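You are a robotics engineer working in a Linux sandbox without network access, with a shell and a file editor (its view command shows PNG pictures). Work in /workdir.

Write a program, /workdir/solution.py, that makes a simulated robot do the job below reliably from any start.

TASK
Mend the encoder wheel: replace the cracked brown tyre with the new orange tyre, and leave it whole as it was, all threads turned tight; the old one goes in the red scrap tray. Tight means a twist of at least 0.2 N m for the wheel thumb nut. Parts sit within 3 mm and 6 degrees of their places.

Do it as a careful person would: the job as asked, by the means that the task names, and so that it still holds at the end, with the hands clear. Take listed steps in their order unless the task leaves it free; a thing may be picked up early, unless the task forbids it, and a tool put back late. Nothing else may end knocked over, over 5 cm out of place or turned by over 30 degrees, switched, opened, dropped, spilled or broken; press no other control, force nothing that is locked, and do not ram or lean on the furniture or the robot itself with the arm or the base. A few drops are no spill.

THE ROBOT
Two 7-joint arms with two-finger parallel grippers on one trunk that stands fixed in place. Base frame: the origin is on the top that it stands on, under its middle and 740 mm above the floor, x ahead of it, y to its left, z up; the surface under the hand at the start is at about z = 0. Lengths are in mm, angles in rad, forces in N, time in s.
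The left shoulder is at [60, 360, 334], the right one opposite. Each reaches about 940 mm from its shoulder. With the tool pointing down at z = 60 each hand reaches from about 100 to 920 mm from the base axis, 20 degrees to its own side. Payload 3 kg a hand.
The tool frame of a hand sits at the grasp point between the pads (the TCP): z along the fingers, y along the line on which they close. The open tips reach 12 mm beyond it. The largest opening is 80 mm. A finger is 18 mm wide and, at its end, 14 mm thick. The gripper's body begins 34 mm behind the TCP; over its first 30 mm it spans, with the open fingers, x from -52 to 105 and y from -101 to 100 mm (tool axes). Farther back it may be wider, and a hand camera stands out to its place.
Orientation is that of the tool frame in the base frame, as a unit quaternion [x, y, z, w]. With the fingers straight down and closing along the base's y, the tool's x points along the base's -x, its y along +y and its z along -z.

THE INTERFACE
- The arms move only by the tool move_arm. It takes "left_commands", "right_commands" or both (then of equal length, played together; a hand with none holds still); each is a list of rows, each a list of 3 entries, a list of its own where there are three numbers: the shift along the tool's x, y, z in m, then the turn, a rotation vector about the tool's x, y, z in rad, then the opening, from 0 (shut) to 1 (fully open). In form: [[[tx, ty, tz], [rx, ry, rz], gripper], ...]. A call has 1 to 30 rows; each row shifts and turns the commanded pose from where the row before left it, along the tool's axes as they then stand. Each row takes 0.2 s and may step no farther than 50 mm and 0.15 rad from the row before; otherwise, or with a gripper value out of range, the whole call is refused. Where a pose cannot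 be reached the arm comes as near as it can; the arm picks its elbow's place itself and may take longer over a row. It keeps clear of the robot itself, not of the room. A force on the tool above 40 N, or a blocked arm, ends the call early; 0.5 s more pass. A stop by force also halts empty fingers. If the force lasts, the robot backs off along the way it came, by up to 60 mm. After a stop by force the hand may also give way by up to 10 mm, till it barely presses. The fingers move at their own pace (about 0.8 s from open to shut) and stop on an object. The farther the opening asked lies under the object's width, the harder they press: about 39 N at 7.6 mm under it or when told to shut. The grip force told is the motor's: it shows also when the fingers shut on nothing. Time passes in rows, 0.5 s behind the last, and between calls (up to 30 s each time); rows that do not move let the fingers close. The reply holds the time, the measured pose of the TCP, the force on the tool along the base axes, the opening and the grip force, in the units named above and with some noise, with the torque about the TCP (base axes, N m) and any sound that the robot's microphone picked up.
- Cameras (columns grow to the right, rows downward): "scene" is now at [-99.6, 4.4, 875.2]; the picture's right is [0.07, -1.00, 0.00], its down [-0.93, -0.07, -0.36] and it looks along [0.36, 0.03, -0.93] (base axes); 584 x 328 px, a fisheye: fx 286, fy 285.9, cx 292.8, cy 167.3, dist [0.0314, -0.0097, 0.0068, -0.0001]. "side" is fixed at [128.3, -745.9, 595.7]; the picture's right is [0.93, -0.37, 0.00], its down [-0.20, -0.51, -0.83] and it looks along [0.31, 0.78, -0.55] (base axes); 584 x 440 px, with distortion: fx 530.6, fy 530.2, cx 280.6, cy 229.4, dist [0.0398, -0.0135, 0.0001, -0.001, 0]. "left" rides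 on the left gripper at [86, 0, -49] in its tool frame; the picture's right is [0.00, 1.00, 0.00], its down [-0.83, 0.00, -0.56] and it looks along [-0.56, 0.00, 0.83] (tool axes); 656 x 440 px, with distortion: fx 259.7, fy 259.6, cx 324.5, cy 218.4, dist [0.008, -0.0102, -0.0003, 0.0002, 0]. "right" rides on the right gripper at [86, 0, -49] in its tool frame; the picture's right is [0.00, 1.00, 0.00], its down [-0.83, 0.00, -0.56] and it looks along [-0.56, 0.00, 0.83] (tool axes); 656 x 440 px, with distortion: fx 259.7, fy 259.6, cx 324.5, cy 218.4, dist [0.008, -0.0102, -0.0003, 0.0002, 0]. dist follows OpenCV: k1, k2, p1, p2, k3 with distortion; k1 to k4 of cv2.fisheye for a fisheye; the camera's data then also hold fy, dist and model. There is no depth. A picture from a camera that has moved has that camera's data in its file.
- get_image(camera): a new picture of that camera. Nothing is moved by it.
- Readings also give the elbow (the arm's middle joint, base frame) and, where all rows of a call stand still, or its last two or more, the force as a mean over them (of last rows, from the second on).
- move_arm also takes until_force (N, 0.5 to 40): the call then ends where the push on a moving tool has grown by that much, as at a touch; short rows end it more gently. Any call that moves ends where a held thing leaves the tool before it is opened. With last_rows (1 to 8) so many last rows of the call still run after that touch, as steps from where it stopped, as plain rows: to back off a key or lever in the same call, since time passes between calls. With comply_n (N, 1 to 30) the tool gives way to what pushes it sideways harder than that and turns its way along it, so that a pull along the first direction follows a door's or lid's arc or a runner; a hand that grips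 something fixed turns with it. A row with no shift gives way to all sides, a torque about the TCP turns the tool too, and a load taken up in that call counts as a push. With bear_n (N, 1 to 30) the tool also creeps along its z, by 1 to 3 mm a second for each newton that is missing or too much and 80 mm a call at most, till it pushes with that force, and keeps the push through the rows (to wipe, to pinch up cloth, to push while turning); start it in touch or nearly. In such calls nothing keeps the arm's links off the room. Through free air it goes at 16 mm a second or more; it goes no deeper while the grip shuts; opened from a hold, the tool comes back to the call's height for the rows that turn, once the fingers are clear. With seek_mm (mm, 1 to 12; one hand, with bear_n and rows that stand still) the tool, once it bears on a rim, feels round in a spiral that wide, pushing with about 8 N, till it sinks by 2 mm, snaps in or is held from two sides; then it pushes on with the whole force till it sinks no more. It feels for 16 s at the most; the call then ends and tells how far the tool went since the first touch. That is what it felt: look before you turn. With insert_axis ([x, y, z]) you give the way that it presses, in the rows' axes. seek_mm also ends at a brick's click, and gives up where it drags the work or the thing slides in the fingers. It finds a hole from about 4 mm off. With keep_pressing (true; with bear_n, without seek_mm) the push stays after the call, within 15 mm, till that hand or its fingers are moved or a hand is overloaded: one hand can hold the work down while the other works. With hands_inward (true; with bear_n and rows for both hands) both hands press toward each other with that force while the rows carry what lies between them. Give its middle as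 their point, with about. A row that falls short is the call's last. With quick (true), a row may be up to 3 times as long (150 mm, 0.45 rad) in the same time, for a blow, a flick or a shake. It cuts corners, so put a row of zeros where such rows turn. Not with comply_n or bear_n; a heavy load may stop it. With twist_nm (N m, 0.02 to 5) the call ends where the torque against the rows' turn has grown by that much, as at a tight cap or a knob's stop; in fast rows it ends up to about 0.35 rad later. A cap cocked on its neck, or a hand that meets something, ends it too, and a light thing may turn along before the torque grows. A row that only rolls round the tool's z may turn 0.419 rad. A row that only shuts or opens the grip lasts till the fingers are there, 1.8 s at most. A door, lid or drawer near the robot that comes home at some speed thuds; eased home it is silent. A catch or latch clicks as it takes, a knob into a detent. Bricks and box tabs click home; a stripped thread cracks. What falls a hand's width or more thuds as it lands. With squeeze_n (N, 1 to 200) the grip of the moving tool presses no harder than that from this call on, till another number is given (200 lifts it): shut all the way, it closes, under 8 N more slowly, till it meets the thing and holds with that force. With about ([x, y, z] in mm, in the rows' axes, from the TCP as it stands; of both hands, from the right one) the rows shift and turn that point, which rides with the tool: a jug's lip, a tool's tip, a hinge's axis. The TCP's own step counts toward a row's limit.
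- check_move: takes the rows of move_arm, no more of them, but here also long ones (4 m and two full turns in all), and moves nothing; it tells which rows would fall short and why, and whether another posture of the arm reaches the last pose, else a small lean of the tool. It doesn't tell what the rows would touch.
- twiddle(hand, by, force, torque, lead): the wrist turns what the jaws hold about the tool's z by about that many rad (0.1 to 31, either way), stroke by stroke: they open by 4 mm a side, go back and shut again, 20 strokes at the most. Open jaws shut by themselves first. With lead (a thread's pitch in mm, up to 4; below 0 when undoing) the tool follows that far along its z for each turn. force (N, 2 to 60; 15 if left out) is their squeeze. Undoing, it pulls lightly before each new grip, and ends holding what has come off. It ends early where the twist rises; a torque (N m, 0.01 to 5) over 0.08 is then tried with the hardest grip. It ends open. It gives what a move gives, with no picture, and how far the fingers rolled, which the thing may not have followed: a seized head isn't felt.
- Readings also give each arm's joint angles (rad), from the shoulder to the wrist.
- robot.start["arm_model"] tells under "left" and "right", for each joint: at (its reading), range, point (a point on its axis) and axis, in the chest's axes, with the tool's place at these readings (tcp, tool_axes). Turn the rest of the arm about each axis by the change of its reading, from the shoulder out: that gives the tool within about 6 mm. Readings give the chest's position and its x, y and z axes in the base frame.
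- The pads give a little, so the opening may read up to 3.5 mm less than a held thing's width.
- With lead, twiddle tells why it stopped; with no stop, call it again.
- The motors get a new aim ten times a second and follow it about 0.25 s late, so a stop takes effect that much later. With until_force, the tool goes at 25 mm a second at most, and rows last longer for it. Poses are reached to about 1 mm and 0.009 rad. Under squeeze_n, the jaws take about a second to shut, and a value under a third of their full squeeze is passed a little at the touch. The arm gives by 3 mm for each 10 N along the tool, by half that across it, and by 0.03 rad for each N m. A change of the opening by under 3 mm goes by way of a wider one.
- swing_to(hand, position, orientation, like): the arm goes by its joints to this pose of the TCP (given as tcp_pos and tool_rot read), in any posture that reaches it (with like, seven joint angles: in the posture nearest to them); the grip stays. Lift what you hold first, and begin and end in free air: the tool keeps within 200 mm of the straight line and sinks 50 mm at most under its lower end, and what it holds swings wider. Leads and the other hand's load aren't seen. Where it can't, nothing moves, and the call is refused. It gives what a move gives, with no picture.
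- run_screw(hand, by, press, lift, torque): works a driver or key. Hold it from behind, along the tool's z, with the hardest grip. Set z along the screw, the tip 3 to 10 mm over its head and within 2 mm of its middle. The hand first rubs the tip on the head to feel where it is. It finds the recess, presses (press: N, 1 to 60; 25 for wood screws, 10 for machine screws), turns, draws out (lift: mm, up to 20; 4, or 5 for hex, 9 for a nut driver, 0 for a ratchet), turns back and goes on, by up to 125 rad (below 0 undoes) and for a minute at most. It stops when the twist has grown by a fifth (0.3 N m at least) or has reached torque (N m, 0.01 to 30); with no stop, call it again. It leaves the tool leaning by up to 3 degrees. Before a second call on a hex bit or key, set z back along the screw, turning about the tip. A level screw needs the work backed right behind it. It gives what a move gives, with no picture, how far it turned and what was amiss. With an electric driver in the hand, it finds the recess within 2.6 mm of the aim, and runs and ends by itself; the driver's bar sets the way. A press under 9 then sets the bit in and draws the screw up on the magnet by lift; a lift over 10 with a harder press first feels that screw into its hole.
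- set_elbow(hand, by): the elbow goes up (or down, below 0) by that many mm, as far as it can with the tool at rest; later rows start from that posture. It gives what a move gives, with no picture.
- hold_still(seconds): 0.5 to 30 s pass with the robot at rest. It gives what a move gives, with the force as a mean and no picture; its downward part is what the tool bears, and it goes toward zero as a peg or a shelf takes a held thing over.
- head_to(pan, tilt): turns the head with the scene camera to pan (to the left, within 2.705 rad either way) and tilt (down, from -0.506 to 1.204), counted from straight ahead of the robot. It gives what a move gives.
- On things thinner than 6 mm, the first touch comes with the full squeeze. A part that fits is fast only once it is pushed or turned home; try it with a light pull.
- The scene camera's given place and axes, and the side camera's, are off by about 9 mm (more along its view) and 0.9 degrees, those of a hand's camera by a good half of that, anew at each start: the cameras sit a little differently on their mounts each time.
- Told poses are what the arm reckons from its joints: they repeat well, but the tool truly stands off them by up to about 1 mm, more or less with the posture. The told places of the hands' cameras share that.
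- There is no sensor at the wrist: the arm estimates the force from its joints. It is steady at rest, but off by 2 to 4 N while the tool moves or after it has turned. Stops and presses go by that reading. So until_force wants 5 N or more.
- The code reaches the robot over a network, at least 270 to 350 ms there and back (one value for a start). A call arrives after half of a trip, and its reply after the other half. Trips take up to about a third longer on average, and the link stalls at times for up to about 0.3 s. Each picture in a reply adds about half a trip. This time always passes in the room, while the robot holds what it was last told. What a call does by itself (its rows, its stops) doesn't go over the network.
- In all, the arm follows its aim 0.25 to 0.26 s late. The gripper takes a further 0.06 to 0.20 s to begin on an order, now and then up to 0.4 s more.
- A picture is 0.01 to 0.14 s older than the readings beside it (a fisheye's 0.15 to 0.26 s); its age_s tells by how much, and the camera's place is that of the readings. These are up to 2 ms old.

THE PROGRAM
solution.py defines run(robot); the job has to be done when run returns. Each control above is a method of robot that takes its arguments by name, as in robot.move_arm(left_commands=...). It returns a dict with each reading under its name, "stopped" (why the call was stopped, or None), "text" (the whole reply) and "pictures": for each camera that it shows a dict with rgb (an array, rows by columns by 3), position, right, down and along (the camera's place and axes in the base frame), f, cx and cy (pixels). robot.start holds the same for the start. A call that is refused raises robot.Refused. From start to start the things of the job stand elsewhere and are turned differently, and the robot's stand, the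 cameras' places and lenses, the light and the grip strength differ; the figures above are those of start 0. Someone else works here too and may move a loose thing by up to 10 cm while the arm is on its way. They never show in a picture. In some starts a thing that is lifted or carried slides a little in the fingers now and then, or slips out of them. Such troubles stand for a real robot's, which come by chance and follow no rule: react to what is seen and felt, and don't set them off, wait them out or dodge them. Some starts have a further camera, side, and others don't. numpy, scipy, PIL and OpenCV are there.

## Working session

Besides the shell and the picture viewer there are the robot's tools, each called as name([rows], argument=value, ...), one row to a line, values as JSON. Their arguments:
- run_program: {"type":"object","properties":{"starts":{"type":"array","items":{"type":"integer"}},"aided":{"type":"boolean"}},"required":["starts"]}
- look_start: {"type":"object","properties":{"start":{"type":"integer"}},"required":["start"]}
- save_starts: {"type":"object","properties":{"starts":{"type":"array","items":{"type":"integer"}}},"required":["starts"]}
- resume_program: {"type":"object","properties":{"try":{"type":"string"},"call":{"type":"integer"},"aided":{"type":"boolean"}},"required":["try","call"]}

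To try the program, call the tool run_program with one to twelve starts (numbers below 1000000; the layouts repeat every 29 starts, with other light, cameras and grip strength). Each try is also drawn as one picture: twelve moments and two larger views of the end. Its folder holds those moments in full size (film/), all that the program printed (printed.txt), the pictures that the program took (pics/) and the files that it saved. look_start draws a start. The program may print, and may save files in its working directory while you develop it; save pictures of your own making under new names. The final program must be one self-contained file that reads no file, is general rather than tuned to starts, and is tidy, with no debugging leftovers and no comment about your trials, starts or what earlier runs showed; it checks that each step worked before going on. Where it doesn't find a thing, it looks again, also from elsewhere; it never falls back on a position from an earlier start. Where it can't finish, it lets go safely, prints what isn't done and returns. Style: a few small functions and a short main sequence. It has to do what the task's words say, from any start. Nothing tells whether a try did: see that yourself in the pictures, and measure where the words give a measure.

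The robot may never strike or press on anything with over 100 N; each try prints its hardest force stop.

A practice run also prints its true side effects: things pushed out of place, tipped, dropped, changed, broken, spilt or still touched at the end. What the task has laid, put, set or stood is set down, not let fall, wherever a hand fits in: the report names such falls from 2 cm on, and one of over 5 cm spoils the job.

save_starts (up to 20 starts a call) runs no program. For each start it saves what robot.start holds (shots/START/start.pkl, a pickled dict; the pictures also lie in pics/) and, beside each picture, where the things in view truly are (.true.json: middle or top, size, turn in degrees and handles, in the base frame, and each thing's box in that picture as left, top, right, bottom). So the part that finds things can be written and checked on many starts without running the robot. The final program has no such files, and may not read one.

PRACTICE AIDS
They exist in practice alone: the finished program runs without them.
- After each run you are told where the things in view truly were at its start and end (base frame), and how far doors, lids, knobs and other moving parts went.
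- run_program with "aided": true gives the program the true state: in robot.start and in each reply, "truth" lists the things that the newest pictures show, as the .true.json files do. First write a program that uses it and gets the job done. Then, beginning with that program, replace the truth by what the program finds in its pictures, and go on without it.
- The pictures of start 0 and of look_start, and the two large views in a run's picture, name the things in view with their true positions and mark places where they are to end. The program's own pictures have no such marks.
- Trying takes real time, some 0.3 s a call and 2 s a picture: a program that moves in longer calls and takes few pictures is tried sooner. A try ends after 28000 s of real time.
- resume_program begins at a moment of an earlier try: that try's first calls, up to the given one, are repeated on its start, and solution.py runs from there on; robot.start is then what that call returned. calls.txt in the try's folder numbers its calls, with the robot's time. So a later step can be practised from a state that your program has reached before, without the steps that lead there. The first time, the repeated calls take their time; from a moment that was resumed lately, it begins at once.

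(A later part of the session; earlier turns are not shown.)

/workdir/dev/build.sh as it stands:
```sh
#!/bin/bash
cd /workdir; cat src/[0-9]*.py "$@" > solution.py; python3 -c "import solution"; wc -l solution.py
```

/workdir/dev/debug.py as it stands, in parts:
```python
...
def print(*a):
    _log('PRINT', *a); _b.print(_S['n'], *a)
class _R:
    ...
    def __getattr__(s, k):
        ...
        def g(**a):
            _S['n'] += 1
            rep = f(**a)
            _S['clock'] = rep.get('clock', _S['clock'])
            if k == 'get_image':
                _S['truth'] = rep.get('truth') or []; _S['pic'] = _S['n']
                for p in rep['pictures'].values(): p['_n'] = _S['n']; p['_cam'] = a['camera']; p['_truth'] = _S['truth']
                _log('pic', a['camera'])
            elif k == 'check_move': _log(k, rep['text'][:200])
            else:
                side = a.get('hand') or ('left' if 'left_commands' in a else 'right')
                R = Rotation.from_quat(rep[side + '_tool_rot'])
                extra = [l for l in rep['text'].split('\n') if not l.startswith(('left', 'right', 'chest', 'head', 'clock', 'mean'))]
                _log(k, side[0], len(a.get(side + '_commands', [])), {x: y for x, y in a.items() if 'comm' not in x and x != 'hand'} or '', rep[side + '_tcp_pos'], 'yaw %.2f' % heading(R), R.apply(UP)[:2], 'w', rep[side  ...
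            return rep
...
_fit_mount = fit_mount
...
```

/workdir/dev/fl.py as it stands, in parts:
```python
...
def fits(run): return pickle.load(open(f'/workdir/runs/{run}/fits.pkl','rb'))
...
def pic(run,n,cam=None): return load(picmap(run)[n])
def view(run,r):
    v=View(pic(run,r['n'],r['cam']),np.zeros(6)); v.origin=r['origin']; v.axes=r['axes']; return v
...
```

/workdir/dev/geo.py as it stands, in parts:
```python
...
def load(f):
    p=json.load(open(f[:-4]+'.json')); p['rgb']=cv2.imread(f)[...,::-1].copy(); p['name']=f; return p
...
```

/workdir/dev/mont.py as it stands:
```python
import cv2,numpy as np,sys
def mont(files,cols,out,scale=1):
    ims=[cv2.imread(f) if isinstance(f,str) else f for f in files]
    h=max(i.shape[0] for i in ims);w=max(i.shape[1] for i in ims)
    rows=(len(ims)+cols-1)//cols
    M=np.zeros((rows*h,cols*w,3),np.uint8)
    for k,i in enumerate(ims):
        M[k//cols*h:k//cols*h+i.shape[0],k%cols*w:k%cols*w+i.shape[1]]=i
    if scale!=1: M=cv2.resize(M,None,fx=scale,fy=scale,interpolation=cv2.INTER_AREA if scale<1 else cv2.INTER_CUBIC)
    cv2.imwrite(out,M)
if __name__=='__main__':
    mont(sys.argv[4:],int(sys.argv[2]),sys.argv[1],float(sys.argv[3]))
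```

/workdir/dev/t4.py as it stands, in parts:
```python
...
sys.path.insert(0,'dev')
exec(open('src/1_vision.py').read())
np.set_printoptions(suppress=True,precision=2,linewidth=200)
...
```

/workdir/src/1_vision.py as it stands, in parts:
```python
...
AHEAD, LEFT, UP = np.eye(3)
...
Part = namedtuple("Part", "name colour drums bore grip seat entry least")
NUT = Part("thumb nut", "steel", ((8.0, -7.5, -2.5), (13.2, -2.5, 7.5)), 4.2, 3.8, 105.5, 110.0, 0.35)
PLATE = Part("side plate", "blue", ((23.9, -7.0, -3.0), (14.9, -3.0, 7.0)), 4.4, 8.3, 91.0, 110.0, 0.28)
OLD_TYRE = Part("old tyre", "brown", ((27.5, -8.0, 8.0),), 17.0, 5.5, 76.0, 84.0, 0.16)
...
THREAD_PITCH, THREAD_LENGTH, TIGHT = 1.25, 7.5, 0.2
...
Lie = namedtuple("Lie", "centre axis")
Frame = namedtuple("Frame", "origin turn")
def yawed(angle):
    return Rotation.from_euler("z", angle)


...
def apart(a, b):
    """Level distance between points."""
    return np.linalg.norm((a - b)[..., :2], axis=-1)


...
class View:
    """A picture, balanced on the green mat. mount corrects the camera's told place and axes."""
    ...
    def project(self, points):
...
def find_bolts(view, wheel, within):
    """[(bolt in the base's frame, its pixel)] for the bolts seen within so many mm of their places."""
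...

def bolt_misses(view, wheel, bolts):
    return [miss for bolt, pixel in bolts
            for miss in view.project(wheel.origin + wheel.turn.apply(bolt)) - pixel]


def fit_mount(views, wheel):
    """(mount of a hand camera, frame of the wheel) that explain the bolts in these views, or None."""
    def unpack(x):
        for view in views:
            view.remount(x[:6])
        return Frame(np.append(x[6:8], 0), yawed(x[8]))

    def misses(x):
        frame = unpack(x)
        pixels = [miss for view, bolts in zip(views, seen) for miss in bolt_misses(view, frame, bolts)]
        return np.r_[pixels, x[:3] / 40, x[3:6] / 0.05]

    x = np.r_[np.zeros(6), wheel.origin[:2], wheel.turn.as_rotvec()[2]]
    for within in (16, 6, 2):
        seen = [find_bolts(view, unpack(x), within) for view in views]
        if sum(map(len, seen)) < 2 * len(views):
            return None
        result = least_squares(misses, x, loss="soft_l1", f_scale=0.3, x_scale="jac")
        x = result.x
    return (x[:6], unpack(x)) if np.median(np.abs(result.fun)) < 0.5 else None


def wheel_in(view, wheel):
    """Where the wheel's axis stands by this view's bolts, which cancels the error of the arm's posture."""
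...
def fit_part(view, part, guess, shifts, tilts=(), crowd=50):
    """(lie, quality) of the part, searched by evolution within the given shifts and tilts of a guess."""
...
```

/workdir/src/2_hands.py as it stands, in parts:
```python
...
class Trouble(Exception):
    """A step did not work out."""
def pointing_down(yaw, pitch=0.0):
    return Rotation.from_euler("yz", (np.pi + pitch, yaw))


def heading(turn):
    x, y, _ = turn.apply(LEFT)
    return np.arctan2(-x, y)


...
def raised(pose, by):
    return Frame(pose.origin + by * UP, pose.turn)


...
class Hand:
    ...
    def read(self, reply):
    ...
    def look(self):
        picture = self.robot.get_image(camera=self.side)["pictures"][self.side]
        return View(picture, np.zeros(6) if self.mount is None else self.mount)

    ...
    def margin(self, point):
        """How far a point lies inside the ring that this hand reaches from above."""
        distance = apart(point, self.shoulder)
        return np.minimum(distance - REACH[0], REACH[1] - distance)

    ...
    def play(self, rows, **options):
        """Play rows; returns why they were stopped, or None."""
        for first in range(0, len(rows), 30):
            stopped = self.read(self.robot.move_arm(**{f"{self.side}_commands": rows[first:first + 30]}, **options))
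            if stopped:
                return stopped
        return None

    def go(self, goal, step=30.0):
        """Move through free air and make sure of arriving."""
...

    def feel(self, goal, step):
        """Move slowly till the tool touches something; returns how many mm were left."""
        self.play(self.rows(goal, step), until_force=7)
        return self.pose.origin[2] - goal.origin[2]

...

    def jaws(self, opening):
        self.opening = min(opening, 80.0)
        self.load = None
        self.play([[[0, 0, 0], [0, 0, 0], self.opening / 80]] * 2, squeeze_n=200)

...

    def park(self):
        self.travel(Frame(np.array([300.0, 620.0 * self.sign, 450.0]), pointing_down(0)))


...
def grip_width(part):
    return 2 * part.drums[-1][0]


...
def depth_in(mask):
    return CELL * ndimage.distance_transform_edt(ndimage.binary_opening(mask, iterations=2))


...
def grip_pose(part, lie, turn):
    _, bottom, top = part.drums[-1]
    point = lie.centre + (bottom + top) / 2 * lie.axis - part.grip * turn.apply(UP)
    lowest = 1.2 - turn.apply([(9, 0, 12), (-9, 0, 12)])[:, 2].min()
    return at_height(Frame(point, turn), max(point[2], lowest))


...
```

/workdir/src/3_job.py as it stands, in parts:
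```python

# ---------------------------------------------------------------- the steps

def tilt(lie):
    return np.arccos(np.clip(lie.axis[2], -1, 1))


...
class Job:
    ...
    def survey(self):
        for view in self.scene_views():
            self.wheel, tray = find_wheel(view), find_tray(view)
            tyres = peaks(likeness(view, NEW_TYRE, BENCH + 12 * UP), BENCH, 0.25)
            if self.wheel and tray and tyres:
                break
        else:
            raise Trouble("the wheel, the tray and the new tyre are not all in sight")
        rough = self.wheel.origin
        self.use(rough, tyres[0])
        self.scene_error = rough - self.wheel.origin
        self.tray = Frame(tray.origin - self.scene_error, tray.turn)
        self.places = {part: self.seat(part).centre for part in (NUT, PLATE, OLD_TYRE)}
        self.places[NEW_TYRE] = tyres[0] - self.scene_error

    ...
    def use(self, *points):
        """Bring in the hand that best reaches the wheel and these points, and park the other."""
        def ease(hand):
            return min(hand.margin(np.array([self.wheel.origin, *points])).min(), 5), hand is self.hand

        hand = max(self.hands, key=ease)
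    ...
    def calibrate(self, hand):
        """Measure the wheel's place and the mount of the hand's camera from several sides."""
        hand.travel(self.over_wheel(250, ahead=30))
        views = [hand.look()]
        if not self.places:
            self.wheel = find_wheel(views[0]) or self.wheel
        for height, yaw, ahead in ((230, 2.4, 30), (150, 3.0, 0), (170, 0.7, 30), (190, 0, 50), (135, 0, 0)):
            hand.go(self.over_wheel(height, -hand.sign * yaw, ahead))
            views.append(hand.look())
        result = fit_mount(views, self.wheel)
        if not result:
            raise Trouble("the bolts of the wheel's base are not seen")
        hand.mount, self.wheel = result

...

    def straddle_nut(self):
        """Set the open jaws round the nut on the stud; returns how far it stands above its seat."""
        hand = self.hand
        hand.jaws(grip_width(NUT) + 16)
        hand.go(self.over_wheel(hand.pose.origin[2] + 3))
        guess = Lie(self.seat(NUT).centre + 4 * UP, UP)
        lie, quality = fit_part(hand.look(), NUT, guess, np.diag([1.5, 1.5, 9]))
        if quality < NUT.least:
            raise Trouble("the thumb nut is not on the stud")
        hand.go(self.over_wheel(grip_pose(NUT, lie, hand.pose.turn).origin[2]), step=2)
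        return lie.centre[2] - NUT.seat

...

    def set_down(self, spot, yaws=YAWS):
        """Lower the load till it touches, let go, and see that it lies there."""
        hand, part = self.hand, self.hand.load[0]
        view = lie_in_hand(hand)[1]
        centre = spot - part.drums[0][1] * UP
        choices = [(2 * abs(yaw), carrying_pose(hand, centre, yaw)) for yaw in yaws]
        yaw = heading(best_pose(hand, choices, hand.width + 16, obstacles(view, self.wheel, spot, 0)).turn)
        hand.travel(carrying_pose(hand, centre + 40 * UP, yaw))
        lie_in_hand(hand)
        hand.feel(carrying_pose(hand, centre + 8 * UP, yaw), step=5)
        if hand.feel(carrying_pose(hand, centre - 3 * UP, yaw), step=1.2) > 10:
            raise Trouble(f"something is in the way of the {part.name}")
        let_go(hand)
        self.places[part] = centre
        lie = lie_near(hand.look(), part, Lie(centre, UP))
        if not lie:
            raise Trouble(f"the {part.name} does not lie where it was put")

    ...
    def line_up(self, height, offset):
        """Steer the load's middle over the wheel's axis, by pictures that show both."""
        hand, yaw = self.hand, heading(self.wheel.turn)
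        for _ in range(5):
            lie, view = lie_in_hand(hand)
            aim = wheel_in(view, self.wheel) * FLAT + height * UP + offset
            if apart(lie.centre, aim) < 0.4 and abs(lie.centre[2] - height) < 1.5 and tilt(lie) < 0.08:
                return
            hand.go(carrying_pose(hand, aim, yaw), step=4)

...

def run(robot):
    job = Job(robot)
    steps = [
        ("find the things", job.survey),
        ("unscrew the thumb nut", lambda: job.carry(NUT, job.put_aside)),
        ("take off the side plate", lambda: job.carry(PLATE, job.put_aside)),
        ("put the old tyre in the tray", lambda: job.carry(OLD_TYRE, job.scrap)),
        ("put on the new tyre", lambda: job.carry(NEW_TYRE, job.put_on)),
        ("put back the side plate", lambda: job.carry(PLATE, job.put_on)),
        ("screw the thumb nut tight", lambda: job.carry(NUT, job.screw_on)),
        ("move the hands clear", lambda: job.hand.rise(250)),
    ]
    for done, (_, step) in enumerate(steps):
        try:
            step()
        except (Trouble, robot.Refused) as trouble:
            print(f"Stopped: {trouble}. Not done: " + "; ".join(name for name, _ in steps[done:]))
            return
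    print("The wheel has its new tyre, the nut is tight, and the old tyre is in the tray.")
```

```bash
cd /workdir && python3 - <<'E'
s=open('src/1_vision.py').read()
s=s.replace('''        seen = [find_bolts(view, unpack(x), within) for view in views]
''','''        seen = [find_bolts(view, unpack(x), within) + 3 * find_top(view, unpack(x), within) for view in views]
''')
s=s.replace('''def bolt_misses(''','''def find_top(view, wheel, within):
    """Like find_bolts, for the thumb nut on its seat: a mark near the camera."""
    if within > 8:
        return []
    seat = NUT.seat * UP
    lie, quality = fit_part(view, NUT, Lie(wheel.origin + seat, UP), (4 * AHEAD, 4 * LEFT), crowd=15)
    return [(seat, view.project(lie.centre))] if quality > NUT.least else []


def bolt_misses(''')
s=s.replace("((23.9, -7.0, -3.0), (14.9, -3.0, 7.0)), 4.4","((23.7, -7.0, -3.0), (14.75, -3.0, 7.0)), 4.3").replace("7.5)), 4.2,","7.5)), 4.0,")
open('src/1_vision.py','w').write(s)
E
cat > dev/t6.py <<'E'
exec(open('/workdir/dev/fl.py').read().split("if __name")[0])
from multiprocessing import Pool
cv2.setNumThreads(1)
def one(run):
    out=[]
    for m in fits(run)['mounts']:
        V=[View(pic(run,n),np.zeros(6)) for n in m['n']]
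        t=time.time(); mo,w=fit_mount(V,Frame(m['wheel'],yawed(0)))
        out.append((run,m['cam'],mo[:3],mo[3:]*1000,w.origin[:2],m['wheel'][:2],round(time.time()-t,1)))
        if os.environ.get('V'):
            for v in V: out.append(('   ',np.array(bolt_misses(v,w,find_bolts(v,w,2))),np.array(bolt_misses(v,w,find_top(v,w,2))),wheel_in(v,w)-w.origin))
    return out
with Pool(2) as p:
    for o in sum(p.map(one,sys.argv[1:]),[]): print(*o)
E
V=1 python3 dev/t6.py 014_start0 014_start1
```

```text
014_start0 right [ 1.65 -4.34 11.45] [-0.39 -0.64 -7.91] [270.74 -50.13] [270.68 -50.12] 2.3
    [-0.11  0.1   0.2   0.3   0.07  0.42 -0.01  0.33] [ 0.23 -0.17] [-0.17 -0.05 -0.46]
    [ 0.1  -0.14  0.2   0.06  0.04  0.01] [0.17 0.13] [ 0.05  0.09 -0.02]
    [-0.04 -0.25  0.27 -0.5  -0.19  0.24 -0.11 -0.  ] [ 0.02 -0.04] [ 0.08 -0.02  0.36]
    [-0.56 -0.19 -0.55  0.11 -0.56  0.22] [0.02 0.7 ] [-0.24  0.29 -0.15]
    [-0.22 -0.3  -0.05 -0.11 -0.    0.05 -0.1   0.03] [ 0.02 -1.09] [ 0.07  0.07 -0.14]
    [ 0.16  0.39 -0.2   0.42  0.44 -0.34 -0.76 -0.85] [-0.03  0.06] [-0.36  0.07  0.81]
014_start0 left [-1.26  5.33 -0.04] [11.45 -8.89  2.45] [269.94 -49.32] [270.27 -49.32] 2.2
    [ 0.09  0.33 -0.05  0.44 -0.01  0.36  0.08  0.44] [-0.02  8.31] [-0.34 -0.03 -0.17]
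    [-0.59  0.03  1.01  0.55  0.7   0.96  0.81  0.55] [] [-0.03  0.9   0.21]
    [ 0.03  0.14  0.01 -0.68 -0.12 -0.12 -0.12 -0.49] [] [-0.2  -0.07  0.07]
    [-0.27 -0.72 -0.37 -1.11 -0.3  -0.75] [] [ 0.57 -0.18  0.19]
    [ 0.04 -0.71 -0.17 -0.8  -0.02 -0.41  0.09 -0.36] [0.19 7.69] [0.39 0.01 0.14]
    [-0.14 -1.99  0.06 -2.11  0.   -1.52  0.18 -1.29] [] [ 1.18 -0.01  0.42]
014_start1 right [ 1.01  2.1  -1.33] [ 9.4  -6.35  4.94] [ 269.49 -149.39] [ 269.37 -149.41] 2.3
    [-0.3   0.13 -0.03  0.3  -0.03  0.34 -0.08  0.3 ] [-0.16 -0.51] [-0.19  0.11 -0.38]
    [-0.16 -0.27  0.69 -0.9  -0.14 -0.15 -0.25 -0.07] [-0.18  0.12] [-0.1   0.05  0.5 ]
    [ 0.21 -0.34  0.41 -0.31  0.27  0.08  0.13 -0.03] [0.07 0.17] [0.02 0.2  0.22]
    [ 0.   -0.14 -0.18  0.23 -0.03  0.33] [-0.04  0.61] [-0.08 -0.01 -0.14]
    [-0.08  0.04  0.16  0.2   0.11  0.33 -0.04  0.28] [ 0.  -0.8] [-0.11 -0.03 -0.28]
    [ 0.47 -0.01  0.36  0.17  0.8  -0.51  0.05 -0.48] [-0.06 -0.08] [-0.11 -0.3   0.59]
```

```bash
cd /workdir && python3 - <<'E'
def sub(f,*pairs):
    s=open(f).read()
    for a,b in zip(pairs[::2],pairs[1::2]):
        if isinstance(a,tuple):
            i=s.index(a[0]); j=s.index(a[1],i); s=s[:i]+b+s[j:]
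        else:
            assert a in s,a; s=s.replace(a,b)
    open(f,'w').write(s)
import inspect
open('dev/ed.py','w').write('''def sub(f,*pairs):
    s=open(f).read()
    for a,b in zip(pairs[::2],pairs[1::2]):
        if isinstance(a,tuple):
            i=s.index(a[0]); j=s.index(a[1],i) if a[1] else len(s); s=s[:i]+b+s[j:]
        else:
            assert a in s,a; s=s.replace(a,b)
    open(f,'w').write(s)
''')
sub('src/1_vision.py',
'def find_top(view, wheel, within):','def find_nut(view, wheel):',
'    if within > 8:\n        return []\n','',
'def fit_mount(views, wheel):','def fit_mount(views, wheel, with_nut):',
'''        seen = [find_bolts(view, unpack(x), within) + 3 * find_top(view, unpack(x), within) for view in views]
        if sum(map(len, seen)) < 2 * len(views):
            return None
''','''        seen = [find_bolts(view, unpack(x), within) for view in views]
        if sum(map(len, seen)) < 2 * len(views):
            return None
        if with_nut and within < 8:
            seen = [bolts + 3 * find_nut(view, unpack(x)) for view, bolts in zip(views, seen)]
''')
sub('src/2_hands.py',
('    def jaws(self','    def park'),'''    def jaws(self, opening, squeeze=200):
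        self.opening, self.load = min(opening, 80.0), None
        self.play([[[0, 0, 0], [0, 0, 0], self.opening / 80]], squeeze_n=squeeze)

    def roll(self, angle, step, **options):
        """Turn about the fingers' own axis, clockwise from behind; returns why it stopped, or None."""
        count = int(abs(angle) / step) + 1
        return self.play([[[0, 0, 0], [0, 0, angle / count], self.opening / 80]] * count, **options)

''',
'ndimage.binary_opening(mask, iterations=2)','ndimage.uniform_filter(mask * 1.0, 5) > 0.45')
sub('src/3_job.py',
'fit_mount(views, self.wheel)','fit_mount(views, self.wheel, with_nut=not self.places)',
('    def straddle_nut','    def set_down'),'''    def nut_gap(self):
        """How far the nut stands above its seat."""
        guess = Lie(self.seat(NUT).centre + 6 * UP, UP)
        lie, quality = fit_part(self.hand.look(), NUT, guess, np.diag([1.0, 1.0, 10]), crowd=20)
        if quality < NUT.least:
            raise Trouble("the thumb nut is not on the stud")
        return lie.centre[2] - NUT.seat

    def regrip_nut(self, direction):
        """Open, wind the wrist back for a stroke, and set the jaws round the nut; returns the nut's gap."""
        hand = self.hand
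        hand.jaws(grip_width(NUT) + 16)
        hand.roll(hand.sign * hand.wrist - direction * STROKE / 2, 0.4)
        gap = self.nut_gap()
        hand.go(grip_pose(NUT, Lie(self.seat(NUT).centre + gap * UP, UP), pointing_down(heading(hand.pose.turn))))
        return gap

    def unscrew(self):
        hand = self.hand
        for _ in range(25):
            gap = self.regrip_nut(-1)
            hand.jaws(0, 200 if gap < 1 else SQUEEZE)
            hand.roll(-STROKE, RATE, twist_nm=1.0 if gap < 1 else 0.3)
            if gap > THREAD_LENGTH - 1.5:
                hand.jaws(0)
                start = hand.pose
                if hand.feel(raised(start, 8), step=1.5, force=12) > -1.5 and self.nut_gap() > THREAD_LENGTH + 3:
                    return
                hand.go(start)
        raise Trouble("the thumb nut does not come off")

    def tighten(self):
        hand, stops = self.hand, 0
        for _ in range(25):
            gap = self.regrip_nut(1)
            hand.jaws(0, 200 if gap < 1.5 else SQUEEZE)
            stopped = hand.roll(STROKE, 0.13 if gap < 1.5 else RATE, twist_nm=2 * TIGHT)
            stops = stops + 1 if stopped and gap < 1.5 else 0
            if stops == 2:
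                return hand.jaws(grip_width(NUT) + 16)
        raise Trouble("the thumb nut does not come tight")

''',
"# ---------------------------------------------------------------- the steps\n","# ---------------------------------------------------------------- the steps\n\nSTROKE, SQUEEZE, RATE = 3.8, 20, 0.2\n\n",
"hand is self.hand\n","hand is self.hands[0]\n",
"        self.use(rough, tyres[0])\n","        self.hands.sort(key=lambda hand: -hand.margin(np.array([rough, tyres[0]])).min())\n        self.use()\n",
"apart(lie.centre, aim) < 0.4","apart(lie.centre, aim) < 0.55")
sub('src/2_hands.py','def feel(self, goal, step):','def feel(self, goal, step, force=7):','until_force=7','until_force=force')
sub('dev/debug.py','def fit_mount(views, wheel):\n    r = _fit_mount(views, wheel)','def fit_mount(views, wheel, **k):\n    r = _fit_mount(views, wheel, **k)',
"'j7', rep[side + '_joint angles'][6],","'j', np.array(rep[side + '_joint angles'])[[0,2,3,5,6]],",
"def run(robot):\n    try:","def run(robot):\n    global SQUEEZE, RATE\n    h = int(robot.start['left_tcp_pos'][0] * 10); SQUEEZE = (12, 22, 200)[h % 3]; RATE = (0.15, 0.3)[h // 3 % 2]; print('variant', SQUEEZE, RATE)\n    try:")
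E
dev/build.sh dev/debug.py; python3 - <<'E'
import pickle
for i in range(29):
    h=int(pickle.load(open(f'/workdir/shots/{i}/start.pkl','rb'))['left_tcp_pos'][0]*10); print(i,(12,22,200)[h%3],(0.15,0.3)[h//3%2],end=' | ')
E
```

```text
975 solution.py
0 200 0.15 | 1 200 0.15 | 2 22 0.3 | 3 12 0.15 | 4 12 0.15 | 5 200 0.15 | 6 12 0.3 | 7 22 0.3 | 8 12 0.15 | 9 22 0.3 | 10 22 0.15 | 11 200 0.15 | 12 12 0.15 | 13 12 0.3 | 14 200 0.3 | 15 200 0.15 | 16 22 0.3 | 17 12 0.15 | 18 200 0.3 | 19 12 0.15 | 20 200 0.3 | 21 200 0.3 | 22 200 0.3 | 23 200 0.15 | 24 200 0.15 | 25 200 0.15 | 26 200 0.3 | 27 22 0.15 | 28 22 0.3 | 
```

run_program(starts=[0,2,3,6,8,10,12,14,17,26,27,28], aided=true)

```text
start 0: the program ran to its end; ended at 721 s after 360 calls; force stops 0; side effects: none; picture: runs/015_start0/film.png
truly, at the start (base frame, mm): new orange tyre middle [249.0, 197.0, 8.0], turned 84.0 degrees; blue side plate middle [270.0, -50.0, 91.0], turned -90.0 degrees; wheel thumb nut middle [270.0, -50.0, 105.0], turned -90.0 degrees; cracked brown tyre middle [270.0, -50.0, 76.0], turned -90.0 degrees; scrap top [320.0, -285.0, 4.0], turned -90.0 degrees; leaflet middle [532.0, -114.0, 133.0], turned -84.0 degrees; red scrap tray middle [320.0, -285.0, 14.0], turned -90.0 degrees; smooth black tyre middle [385.0, 150.0, 8.0], turned -90.0 degrees; core tube middle [365.0, -565.0, 26.0], turned -90.0 degrees; core tube middle [361.0, -625.0, 26.0], turned -90.0 degrees; needle holder middle [295.0, -605.0, 14.0], turned -90.0 degrees
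truly, at the end (base frame, mm): new orange tyre middle [270.0, -50.0, 76.0], turned 44.0 degrees; blue side plate middle [269.0, -50.0, 91.0], turned -79.0 degrees; wheel thumb nut middle [270.0, -50.0, 105.0], turned 177.0 degrees; cracked brown tyre middle [319.0, -284.0, 12.0], turned -90.0 degrees; scrap top [320.0, -285.0, 4.0], turned -90.0 degrees; leaflet middle [532.0, -114.0, 133.0], turned -84.0 degrees; smooth black tyre middle [385.0, 150.0, 8.0], turned -90.0 degrees; red scrap tray middle [320.0, -285.0, 14.0], turned -90.0 degrees
0 variant 200 0.15
360 The wheel has its new tyre, the nut is tight, and the old tyre is in the tray.

start 2: the program ran to its end; ended at 564 s after 307 calls; force stops 0; side effects: none; picture: runs/015_start2/film.png
truly, at the start (base frame, mm): new orange tyre middle [336.0, 208.0, 8.0], turned 110.0 degrees; blue side plate middle [220.0, 150.0, 91.0], turned -90.0 degrees; wheel thumb nut middle [220.0, 150.0, 105.0], turned -90.0 degrees; cracked brown tyre middle [220.0, 150.0, 76.0], turned -90.0 degrees; scrap top [270.0, -85.0, 4.0], turned -90.0 degrees; leaflet middle [520.0, 253.0, 133.0], turned -88.0 degrees; smooth black tyre middle [335.0, 350.0, 8.0], turned -90.0 degrees; red scrap tray middle [270.0, -85.0, 14.0], turned -90.0 degrees
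truly, at the end (base frame, mm): new orange tyre middle [220.0, 150.0, 76.0], turned -101.0 degrees; blue side plate middle [219.0, 150.0, 91.0], turned -82.0 degrees; wheel thumb nut middle [173.0, 335.0, 8.0], turned 156.0 degrees; cracked brown tyre middle [270.0, -85.0, 12.0], turned -99.0 degrees; scrap top [270.0, -85.0, 4.0], turned -90.0 degrees; smooth black tyre middle [335.0, 350.0, 8.0], turned -90.0 degrees; leaflet middle [520.0, 253.0, 133.0], turned -88.0 degrees; red scrap tray middle [270.0, -85.0, 14.0], turned -90.0 degrees
0 variant 22 0.3
106 Trouble: the right hand did not get to [214. 305.  54.]: out of reach
126 Trouble: the thumb nut has moved
253 Trouble: the thumb nut has moved
267 Trouble: the right hand did not get to [214. 296. 249.]: out of reach
277 Trouble: the right hand did not get to [157. 284. 150.]: out of reach
286 Trouble: the right hand did not get to [173. 336. 150.]: out of reach
293 Trouble: the right hand did not get to [172. 337. 151.]: out of reach
306 Trouble: the right hand did not get to [211. 298. 250.]: out of reach
307 Stopped: too many troubles with the thumb nut. Not done: screw the thumb nut tight; move the hands clear

start 3: the program ran to its end; ended at 354 s after 199 calls; force stops 0; side effects: none; picture: runs/015_start3/film.png
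truly, at the start (base frame, mm): new orange tyre middle [67.0, 198.0, 8.0], turned 93.0 degrees; blue side plate middle [220.0, 100.0, 91.0], turned -90.0 degrees; wheel thumb nut middle [220.0, 100.0, 105.0], turned -90.0 degrees; cracked brown tyre middle [220.0, 100.0, 76.0], turned -90.0 degrees; scrap top [270.0, -135.0, 4.0], turned -90.0 degrees; leaflet middle [489.0, 208.0, 133.0], turned -91.0 degrees; smooth black tyre middle [335.0, 300.0, 8.0], turned -90.0 degrees; red scrap tray middle [270.0, -135.0, 14.0], turned -90.0 degrees
truly, at the end (base frame, mm): new orange tyre middle [67.0, 198.0, 8.0], turned 93.0 degrees; blue side plate middle [170.0, -36.0, 7.0], turned -60.0 degrees; wheel thumb nut middle [220.0, 256.0, 8.0], turned -5.0 degrees; cracked brown tyre middle [268.0, -135.0, 12.0], turned -90.0 degrees; scrap top [270.0, -135.0, 4.0], turned -90.0 degrees; smooth black tyre middle [335.0, 300.0, 8.0], turned -90.0 degrees; red scrap tray middle [270.0, -135.0, 14.0], turned -90.0 degrees; leaflet middle [489.0, 208.0, 133.0], turned -91.0 degrees
0 variant 12 0.15
178 Trouble: the right hand did not get to [ 68. 192. 150.]: out of reach
182 Trouble: the right hand did not get to [ 68. 192. 150.]: out of reach
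186 Trouble: the right hand did not get to [ 68. 192. 150.]: out of reach
190 Trouble: the right hand did not get to [ 68. 192. 150.]: out of reach
194 Trouble: the right hand did not get to [ 68. 192. 150.]: out of reach
198 Trouble: the right hand did not get to [ 68. 192. 150.]: out of reach
199 Stopped: too many troubles with the new tyre. Not done: put on the new tyre; put back the side plate; screw the thumb nut tight; move the hands clear

start 6: the program ran to its end; ended at 528 s after 265 calls; force stops 6, the hardest at 59 N; side effects: glue head leaflet was pushed out of place; glue head leaflet is still touched; et worn is still touched; picture: runs/015_start6/film.png
truly, at the start (base frame, mm): new orange tyre middle [234.0, 198.0, 8.0], turned 41.0 degrees; blue side plate middle [220.0, 50.0, 91.0], turned -90.0 degrees; wheel thumb nut middle [220.0, 50.0, 105.0], turned -90.0 degrees; cracked brown tyre middle [220.0, 50.0, 76.0], turned -90.0 degrees; scrap top [270.0, -185.0, 4.0], turned -90.0 degrees; leaflet middle [478.0, -48.0, 133.0], turned -87.0 degrees; smooth black tyre middle [335.0, 250.0, 8.0], turned -90.0 degrees; red scrap tray middle [270.0, -185.0, 14.0], turned -90.0 degrees
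truly, at the end (base frame, mm): new orange tyre middle [234.0, 198.0, 8.0], turned 41.0 degrees; blue side plate middle [156.0, 175.0, 7.0], turned 70.0 degrees; wheel thumb nut middle [170.0, -88.0, 8.0], turned -126.0 degrees; cracked brown tyre middle [301.0, 620.0, 445.0], turned -90.0 degrees; scrap top [269.0, -186.0, 4.0], turned -90.0 degrees; leaflet middle [574.0, -799.0, 146.0], turned -90.0 degrees; red clamp bar middle [320.0, -740.0, 5.0], turned -88.0 degrees
0 variant 12 0.3
177 Trouble: something is in the way of the old tyre
186 Trouble: something is in the way of the old tyre
233 Trouble: the right hand did not get to [ 564. -209.  150.]: stopped in row 2 (right hand): the force on the tool passed its limit at 40 N (the readings are from after the stop); the commanded pose is now the measured one
258 Trouble: the right hand did not get to [ 560. -892.  150.]: stopped in row 6 (right hand): the force on the tool passed its limit at 40 N (the readings are from after the stop); the commanded pose is now the measured one
260 Trouble: the right hand did not get to [218.  51. 158.]: stopped in row 2 (right hand): the force on the tool passed its limit at 59 N (the readings are from after the stop); the commanded pose is now the measured one
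262 Trouble: the right hand did not get to [218.  51. 163.]: stopped in row 2 (right hand): the force on the tool passed its limit at 41 N (the readings are from after the stop); the commanded pose is now the measured one
264 Trouble: the right hand did not get to [218.  51. 167.]: stopped in row 2 (right hand): the force on the tool passed its limit at 53 N (the readings are from after the stop); the commanded pose is now the measured one
265 Stopped: too many troubles with the old tyre. Not done: put the old tyre in the tray; put on the new tyre; put back the side plate; screw the thumb nut tight; move the hands clear

start 8: the program ran to its end; ended at 396 s after 201 calls; force stops 4, the hardest at 46 N; side effects: encoder wheel set leaflet is still touched; picture: runs/015_start8/film.png
truly, at the start (base frame, mm): new orange tyre middle [307.0, 384.0, 8.0], turned -11.0 degrees; blue side plate middle [220.0, 100.0, 91.0], turned -90.0 degrees; wheel thumb nut middle [220.0, 100.0, 105.0], turned -90.0 degrees; cracked brown tyre middle [220.0, 100.0, 76.0], turned -90.0 degrees; scrap top [270.0, -135.0, 4.0], turned -90.0 degrees; leaflet middle [521.0, 19.0, 133.0], turned -92.0 degrees; red scrap tray middle [270.0, -135.0, 14.0], turned -90.0 degrees; smooth black tyre middle [335.0, 300.0, 8.0], turned -90.0 degrees
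truly, at the end (base frame, mm): new orange tyre middle [307.0, 384.0, 8.0], turned -11.0 degrees; blue side plate middle [220.0, 100.0, 91.0], turned -90.0 degrees; wheel thumb nut middle [43.0, 62.0, 8.0], turned -93.0 degrees; cracked brown tyre middle [220.0, 100.0, 76.0], turned -90.0 degrees; scrap top [270.0, -135.0, 4.0], turned -90.0 degrees; leaflet middle [562.0, 17.0, 140.0], turned -89.0 degrees; red scrap tray middle [270.0, -135.0, 14.0], turned -90.0 degrees; core tube middle [315.0, -415.0, 26.0], turned -90.0 degrees; plunger needle middle [245.0, -410.0, 29.0], turned -90.0 degrees; core tube middle [311.0, -475.0, 26.0], turned -90.0 degrees; plunger needle middle [245.0, -455.0, 29.0], turned -90.0 degrees
0 variant 12 0.15
103 Trouble: the thumb nut is not on the stud
126 Trouble: the right hand did not get to [ 10. 137. 250.]: out of reach
171 Trouble: the right hand did not get to [487.  11.  53.]: stopped in row 4 (right hand): the force on the tool passed its limit at 44 N (the readings are from after the stop); the commanded pose is now the measured one
179 Trouble: the right hand did not get to [521. -96. 151.]: stopped in row 3 (right hand): the force on the tool passed its limit at 40 N (the readings are from after the stop); the commanded pose is now the measured one
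190 Trouble: the right hand did not get to [ 510. -112.  151.]: stopped in row 1 (right hand): the force on the tool passed its limit at 46 N (the readings are from after the stop); the commanded pose is now the measured one
200 Trouble: the right hand did not get to [ 508. -116.   56.]: stopped in row 2 (right hand): the force on the tool passed its limit at 44 N (the readings are from after the stop); the commanded pose is now the measured one
201 Stopped: too many troubles with the thumb nut. Not done: unscrew the thumb nut; take off the side plate; put the old tyre in the tray; put on the new tyre; put back the side plate; screw the thumb nut tight; move the hands clear

start 10: the program ran to its end; ended at 736 s after 381 calls; force stops 0; side effects: none; picture: runs/015_start10/film.png
truly, at the start (base frame, mm): new orange tyre middle [188.0, -20.0, 8.0], turned 154.0 degrees; blue side plate middle [270.0, 0.0, 91.0], turned -90.0 degrees; wheel thumb nut middle [270.0, 0.0, 105.0], turned -90.0 degrees; cracked brown tyre middle [270.0, 0.0, 76.0], turned -90.0 degrees; scrap top [320.0, -235.0, 4.0], turned -90.0 degrees; leaflet middle [576.0, 88.0, 133.0], turned -91.0 degrees; smooth black tyre middle [385.0, 200.0, 8.0], turned -90.0 degrees; red scrap tray middle [320.0, -235.0, 14.0], turned -90.0 degrees; core tube middle [365.0, -515.0, 26.0], turned -90.0 degrees
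truly, at the end (base frame, mm): new orange tyre middle [270.0, 0.0, 76.0], turned 144.0 degrees; blue side plate middle [270.0, 0.0, 91.0], turned -90.0 degrees; wheel thumb nut middle [270.0, 0.0, 105.0], turned -120.0 degrees; cracked brown tyre middle [320.0, -236.0, 12.0], turned -90.0 degrees; scrap top [321.0, -235.0, 4.0], turned -90.0 degrees; smooth black tyre middle [385.0, 200.0, 8.0], turned -90.0 degrees; red scrap tray middle [321.0, -235.0, 14.0], turned -90.0 degrees; leaflet middle [576.0, 88.0, 133.0], turned -91.0 degrees; plunger needle middle [295.0, -600.0, 29.0], turned -90.0 degrees; plunger needle middle [295.0, -555.0, 29.0], turned -90.0 degrees; plunger needle middle [295.0, -510.0, 29.0], turned -90.0 degrees; core tube middle [365.0, -635.0, 26.0], turned -90.0 degrees; core tube middle [361.0, -575.0, 26.0], turned -90.0 degrees; needle holder middle [295.0, -555.0, 14.0], turned -90.0 degrees; core tube middle [365.0, -515.0, 26.0], turned -90.0 degrees
0 variant 22 0.15
31 Trouble: the thumb nut is not on the stud
119 Trouble: the thumb nut is not on the stud
257 Trouble: the left hand did not get to [272. 156.  54.]: out of reach
266 Trouble: the left hand did not get to [269. 156.  60.]: out of reach
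381 The wheel has its new tyre, the nut is tight, and the old tyre is in the tray.

start 12: the program ran to its end; ended at 645 s after 312 calls; force stops 0; side effects: none; picture: runs/015_start12/film.png
truly, at the start (base frame, mm): new orange tyre middle [313.0, -77.0, 8.0], turned 122.0 degrees; blue side plate middle [220.0, 0.0, 91.0], turned -90.0 degrees; wheel thumb nut middle [220.0, 0.0, 105.0], turned -90.0 degrees; cracked brown tyre middle [220.0, 0.0, 76.0], turned -90.0 degrees; scrap top [270.0, -235.0, 4.0], turned -90.0 degrees; leaflet middle [500.0, -58.0, 133.0], turned -89.0 degrees; smooth black tyre middle [335.0, 200.0, 8.0], turned -90.0 degrees; core tube middle [315.0, -515.0, 26.0], turned -90.0 degrees; plunger needle middle [245.0, -510.0, 29.0], turned -90.0 degrees; core tube middle [311.0, -575.0, 26.0], turned -90.0 degrees; plunger needle middle [245.0, -555.0, 29.0], turned -90.0 degrees; red scrap tray middle [270.0, -235.0, 14.0], turned -90.0 degrees
truly, at the end (base frame, mm): new orange tyre middle [221.0, 0.0, 76.0], turned -13.0 degrees; blue side plate middle [220.0, 1.0, 91.0], turned 24.0 degrees; wheel thumb nut middle [220.0, 0.0, 105.0], turned -138.0 degrees; cracked brown tyre middle [270.0, -234.0, 12.0], turned -90.0 degrees; scrap top [270.0, -236.0, 4.0], turned -90.0 degrees; leaflet middle [500.0, -58.0, 133.0], turned -89.0 degrees; smooth black tyre middle [335.0, 200.0, 8.0], turned -90.0 degrees; red scrap tray middle [270.0, -236.0, 14.0], turned -90.0 degrees
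0 variant 12 0.15
312 The wheel has its new tyre, the nut is tight, and the old tyre is in the tray.

start 14: the program ran to its end; ended at 605 s after 352 calls; force stops 0; side effects: none; picture: runs/015_start14/film.png
truly, at the start (base frame, mm): new orange tyre middle [178.0, 125.0, 8.0], turned -176.0 degrees; blue side plate middle [270.0, 0.0, 91.0], turned -90.0 degrees; wheel thumb nut middle [270.0, 0.0, 105.0], turned -90.0 degrees; cracked brown tyre middle [270.0, 0.0, 76.0], turned -90.0 degrees; scrap top [320.0, -235.0, 4.0], turned -90.0 degrees; leaflet middle [539.0, -88.0, 133.0], turned -101.0 degrees; red scrap tray middle [320.0, -235.0, 14.0], turned -90.0 degrees; smooth black tyre middle [385.0, 200.0, 8.0], turned -90.0 degrees
truly, at the end (base frame, mm): new orange tyre middle [270.0, 0.0, 76.0], turned -165.0 degrees; blue side plate middle [271.0, 0.0, 91.0], turned -90.0 degrees; wheel thumb nut middle [247.0, -2.0, 99.0], turned 58.0 degrees; cracked brown tyre middle [319.0, -236.0, 12.0], turned -90.0 degrees; scrap top [321.0, -235.0, 4.0], turned -90.0 degrees; red scrap tray middle [321.0, -235.0, 14.0], turned -90.0 degrees; smooth black tyre middle [385.0, 200.0, 8.0], turned -90.0 degrees; leaflet middle [539.0, -88.0, 133.0], turned -101.0 degrees
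0 variant 200 0.3
127 Trouble: the thumb nut is not on the stud
300 Trouble: the thumb nut slipped out of the fingers
334 Trouble: the thumb nut does not sit on the wheel
339 Trouble: the right hand did not get to [270.   1. 150.]: out of reach
343 Trouble: the right hand did not get to [270.   1. 150.]: out of reach
347 Trouble: the right hand did not get to [270.   1. 150.]: out of reach
351 Trouble: the right hand did not get to [270.   1. 150.]: out of reach
352 Stopped: too many troubles with the thumb nut. Not done: screw the thumb nut tight; move the hands clear

start 17: the program ran to its end; ended at 630 s after 329 calls; force stops 0; side effects: none; picture: runs/015_start17/film.png
truly, at the start (base frame, mm): new orange tyre middle [135.0, 250.0, 8.0], turned -122.0 degrees; blue side plate middle [270.0, -50.0, 91.0], turned -90.0 degrees; wheel thumb nut middle [270.0, -50.0, 105.0], turned -90.0 degrees; cracked brown tyre middle [270.0, -50.0, 76.0], turned -90.0 degrees; scrap top [320.0, -285.0, 4.0], turned -90.0 degrees; leaflet middle [573.0, 20.0, 133.0], turned -93.0 degrees; red scrap tray middle [320.0, -285.0, 14.0], turned -90.0 degrees; core tube middle [365.0, -565.0, 26.0], turned -90.0 degrees; smooth black tyre middle [385.0, 150.0, 8.0], turned -90.0 degrees; plunger needle middle [295.0, -560.0, 29.0], turned -90.0 degrees
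truly, at the end (base frame, mm): new orange tyre middle [135.0, 250.0, 8.0], turned -122.0 degrees; blue side plate middle [218.0, 80.0, 7.0], turned -20.0 degrees; wheel thumb nut middle [303.0, 198.0, 8.0], turned -116.0 degrees; cracked brown tyre middle [318.0, -285.0, 12.0], turned -89.0 degrees; scrap top [320.0, -285.0, 4.0], turned -90.0 degrees; smooth black tyre middle [385.0, 150.0, 8.0], turned -90.0 degrees
0 variant 12 0.15
102 Trouble: the thumb nut is not on the stud
121 Trouble: the thumb nut is not on the stud
140 Trouble: the thumb nut is not on the stud
168 Trouble: the thumb nut is not on the stud
196 Trouble: the thumb nut is not on the stud
308 Trouble: the right hand did not get to [135. 204. 250.]: out of reach
312 Trouble: the right hand did not get to [135. 204. 249.]: out of reach
316 Trouble: the right hand did not get to [135. 204. 249.]: out of reach
320 Trouble: the right hand did not get to [135. 204. 249.]: out of reach
324 Trouble: the right hand did not get to [135. 204. 249.]: out of reach
328 Trouble: the right hand did not get to [135. 204. 249.]: out of reach
329 Stopped: too many troubles with the new tyre. Not done: put on the new tyre; put back the side plate; screw the thumb nut tight; move the hands clear

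start 26: the program ran to its end; ended at 448 s after 240 calls; force stops 1, the hardest at 43 N; side effects: et plate is still touched; picture: runs/015_start26/film.png
truly, at the start (base frame, mm): new orange tyre middle [152.0, 264.0, 8.0], turned -99.0 degrees; blue side plate middle [170.0, 50.0, 91.0], turned -90.0 degrees; wheel thumb nut middle [170.0, 50.0, 105.0], turned -90.0 degrees; cracked brown tyre middle [170.0, 50.0, 76.0], turned -90.0 degrees; scrap top [220.0, -185.0, 4.0], turned -90.0 degrees; leaflet middle [483.0, 49.0, 133.0], turned -91.0 degrees; red scrap tray middle [220.0, -185.0, 14.0], turned -90.0 degrees; smooth black tyre middle [285.0, 250.0, 8.0], turned -90.0 degrees
truly, at the end (base frame, mm): new orange tyre middle [152.0, 264.0, 8.0], turned -99.0 degrees; blue side plate middle [120.0, 185.0, 29.0], turned 125.0 degrees; wheel thumb nut middle [200.0, 186.0, 8.0], turned 145.0 degrees; cracked brown tyre middle [170.0, 50.0, 76.0], turned -90.0 degrees; scrap top [220.0, -185.0, 4.0], turned -90.0 degrees; smooth black tyre middle [285.0, 250.0, 8.0], turned -90.0 degrees; red scrap tray middle [220.0, -185.0, 14.0], turned -90.0 degrees; leaflet middle [503.0, 45.0, 133.0], turned -90.0 degrees
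0 variant 200 0.3
147 Trouble: the right hand did not get to [119. 183. 150.]: out of reach
153 Trouble: the right hand did not get to [121. 183. 150.]: out of reach
179 Trouble: the side plate is nowhere to be seen
182 Trouble: the side plate slipped out of the fingers
196 Trouble: the side plate slipped out of the fingers
216 Trouble: the right hand did not get to [123. 183. 150.]: out of reach
222 Trouble: the right hand did not get to [119. 182. 150.]: out of reach
227 Trouble: the right hand did not get to [521.  18. 150.]: stopped in row 5 (right hand): the force on the tool passed its limit at 43 N (the readings are from after the stop); the commanded pose is now the measured one
240 Trouble: something is in the way of the side plate
240 Stopped: too many troubles with the side plate. Not done: take off the side plate; put the old tyre in the tray; put on the new tyre; put back the side plate; screw the thumb nut tight; move the hands clear

start 27: the program ran to its end; ended at 649 s after 339 calls; force stops 0; side effects: none; picture: runs/015_start27/film.png
truly, at the start (base frame, mm): new orange tyre middle [292.0, 269.0, 8.0], turned -3.0 degrees; blue side plate middle [270.0, 50.0, 91.0], turned -90.0 degrees; wheel thumb nut middle [270.0, 50.0, 105.0], turned -90.0 degrees; cracked brown tyre middle [270.0, 50.0, 76.0], turned -90.0 degrees; scrap top [320.0, -185.0, 4.0], turned -90.0 degrees; leaflet middle [572.0, 92.0, 133.0], turned -87.0 degrees; smooth black tyre middle [385.0, 250.0, 8.0], turned -90.0 degrees; red scrap tray middle [320.0, -185.0, 14.0], turned -90.0 degrees
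truly, at the end (base frame, mm): new orange tyre middle [270.0, 50.0, 76.0], turned 7.0 degrees; blue side plate middle [270.0, 50.0, 91.0], turned -173.0 degrees; wheel thumb nut middle [270.0, 50.0, 105.0], turned 43.0 degrees; cracked brown tyre middle [320.0, -185.0, 12.0], turned -90.0 degrees; scrap top [320.0, -185.0, 4.0], turned -90.0 degrees; smooth black tyre middle [385.0, 250.0, 8.0], turned -90.0 degrees; leaflet middle [572.0, 92.0, 133.0], turned -87.0 degrees; red scrap tray middle [320.0, -185.0, 14.0], turned -90.0 degrees
0 variant 22 0.15
204 Trouble: the side plate has moved
220 Trouble: the side plate slipped out of the fingers
339 The wheel has its new tyre, the nut is tight, and the old tyre is in the tray.

start 28: the program ran to its end; ended at 607 s after 332 calls; force stops 2, the hardest at 40 N; side effects: glue head leaflet was pushed out of place; et worn is still touched; picture: runs/015_start28/film.png
truly, at the start (base frame, mm): new orange tyre middle [220.0, 338.0, 8.0], turned 117.0 degrees; blue side plate middle [270.0, 150.0, 91.0], turned -90.0 degrees; wheel thumb nut middle [270.0, 150.0, 105.0], turned -90.0 degrees; cracked brown tyre middle [270.0, 150.0, 76.0], turned -90.0 degrees; scrap top [320.0, -85.0, 4.0], turned -90.0 degrees; leaflet middle [560.0, 88.0, 133.0], turned -92.0 degrees; red scrap tray middle [320.0, -85.0, 14.0], turned -90.0 degrees; smooth black tyre middle [385.0, 350.0, 8.0], turned -90.0 degrees
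truly, at the end (base frame, mm): new orange tyre middle [220.0, 338.0, 8.0], turned 117.0 degrees; blue side plate middle [223.0, 16.0, 7.0], turned -60.0 degrees; wheel thumb nut middle [301.0, 290.0, 8.0], turned -107.0 degrees; cracked brown tyre middle [252.0, 242.0, 220.0], turned 3.0 degrees; scrap top [317.0, -85.0, 4.0], turned -90.0 degrees; smooth black tyre middle [385.0, 350.0, 8.0], turned -90.0 degrees; leaflet middle [558.0, 278.0, 133.0], turned -103.0 degrees; red scrap tray middle [317.0, -85.0, 14.0], turned -90.0 degrees
0 variant 22 0.3
104 Trouble: the thumb nut is not on the stud
191 Trouble: something is in the way of the old tyre
201 Trouble: something is in the way of the old tyre
280 Trouble: the old tyre is nowhere to be seen
289 Trouble: something is in the way of the old tyre
311 Trouble: the right hand did not get to [223. 333. 150.]: out of reach
314 Trouble: the right hand did not get to [270. 150. 226.]: out of reach
317 Trouble: the right hand did not get to [270. 149. 225.]: out of reach
320 Trouble: the right hand did not get to [270. 150. 225.]: out of reach
323 Trouble: the right hand did not get to [270. 149. 225.]: out of reach
326 Trouble: the right hand did not get to [270. 150. 225.]: out of reach
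329 Trouble: the right hand did not get to [270. 149. 225.]: out of reach
332 Trouble: the right hand did not get to [270. 150. 225.]: out of reach
332 Stopped: too many troubles with the old tyre. Not done: put the old tyre in the tray; put on the new tyre; put back the side plate; screw the thumb nut tight; move the hands clear
```

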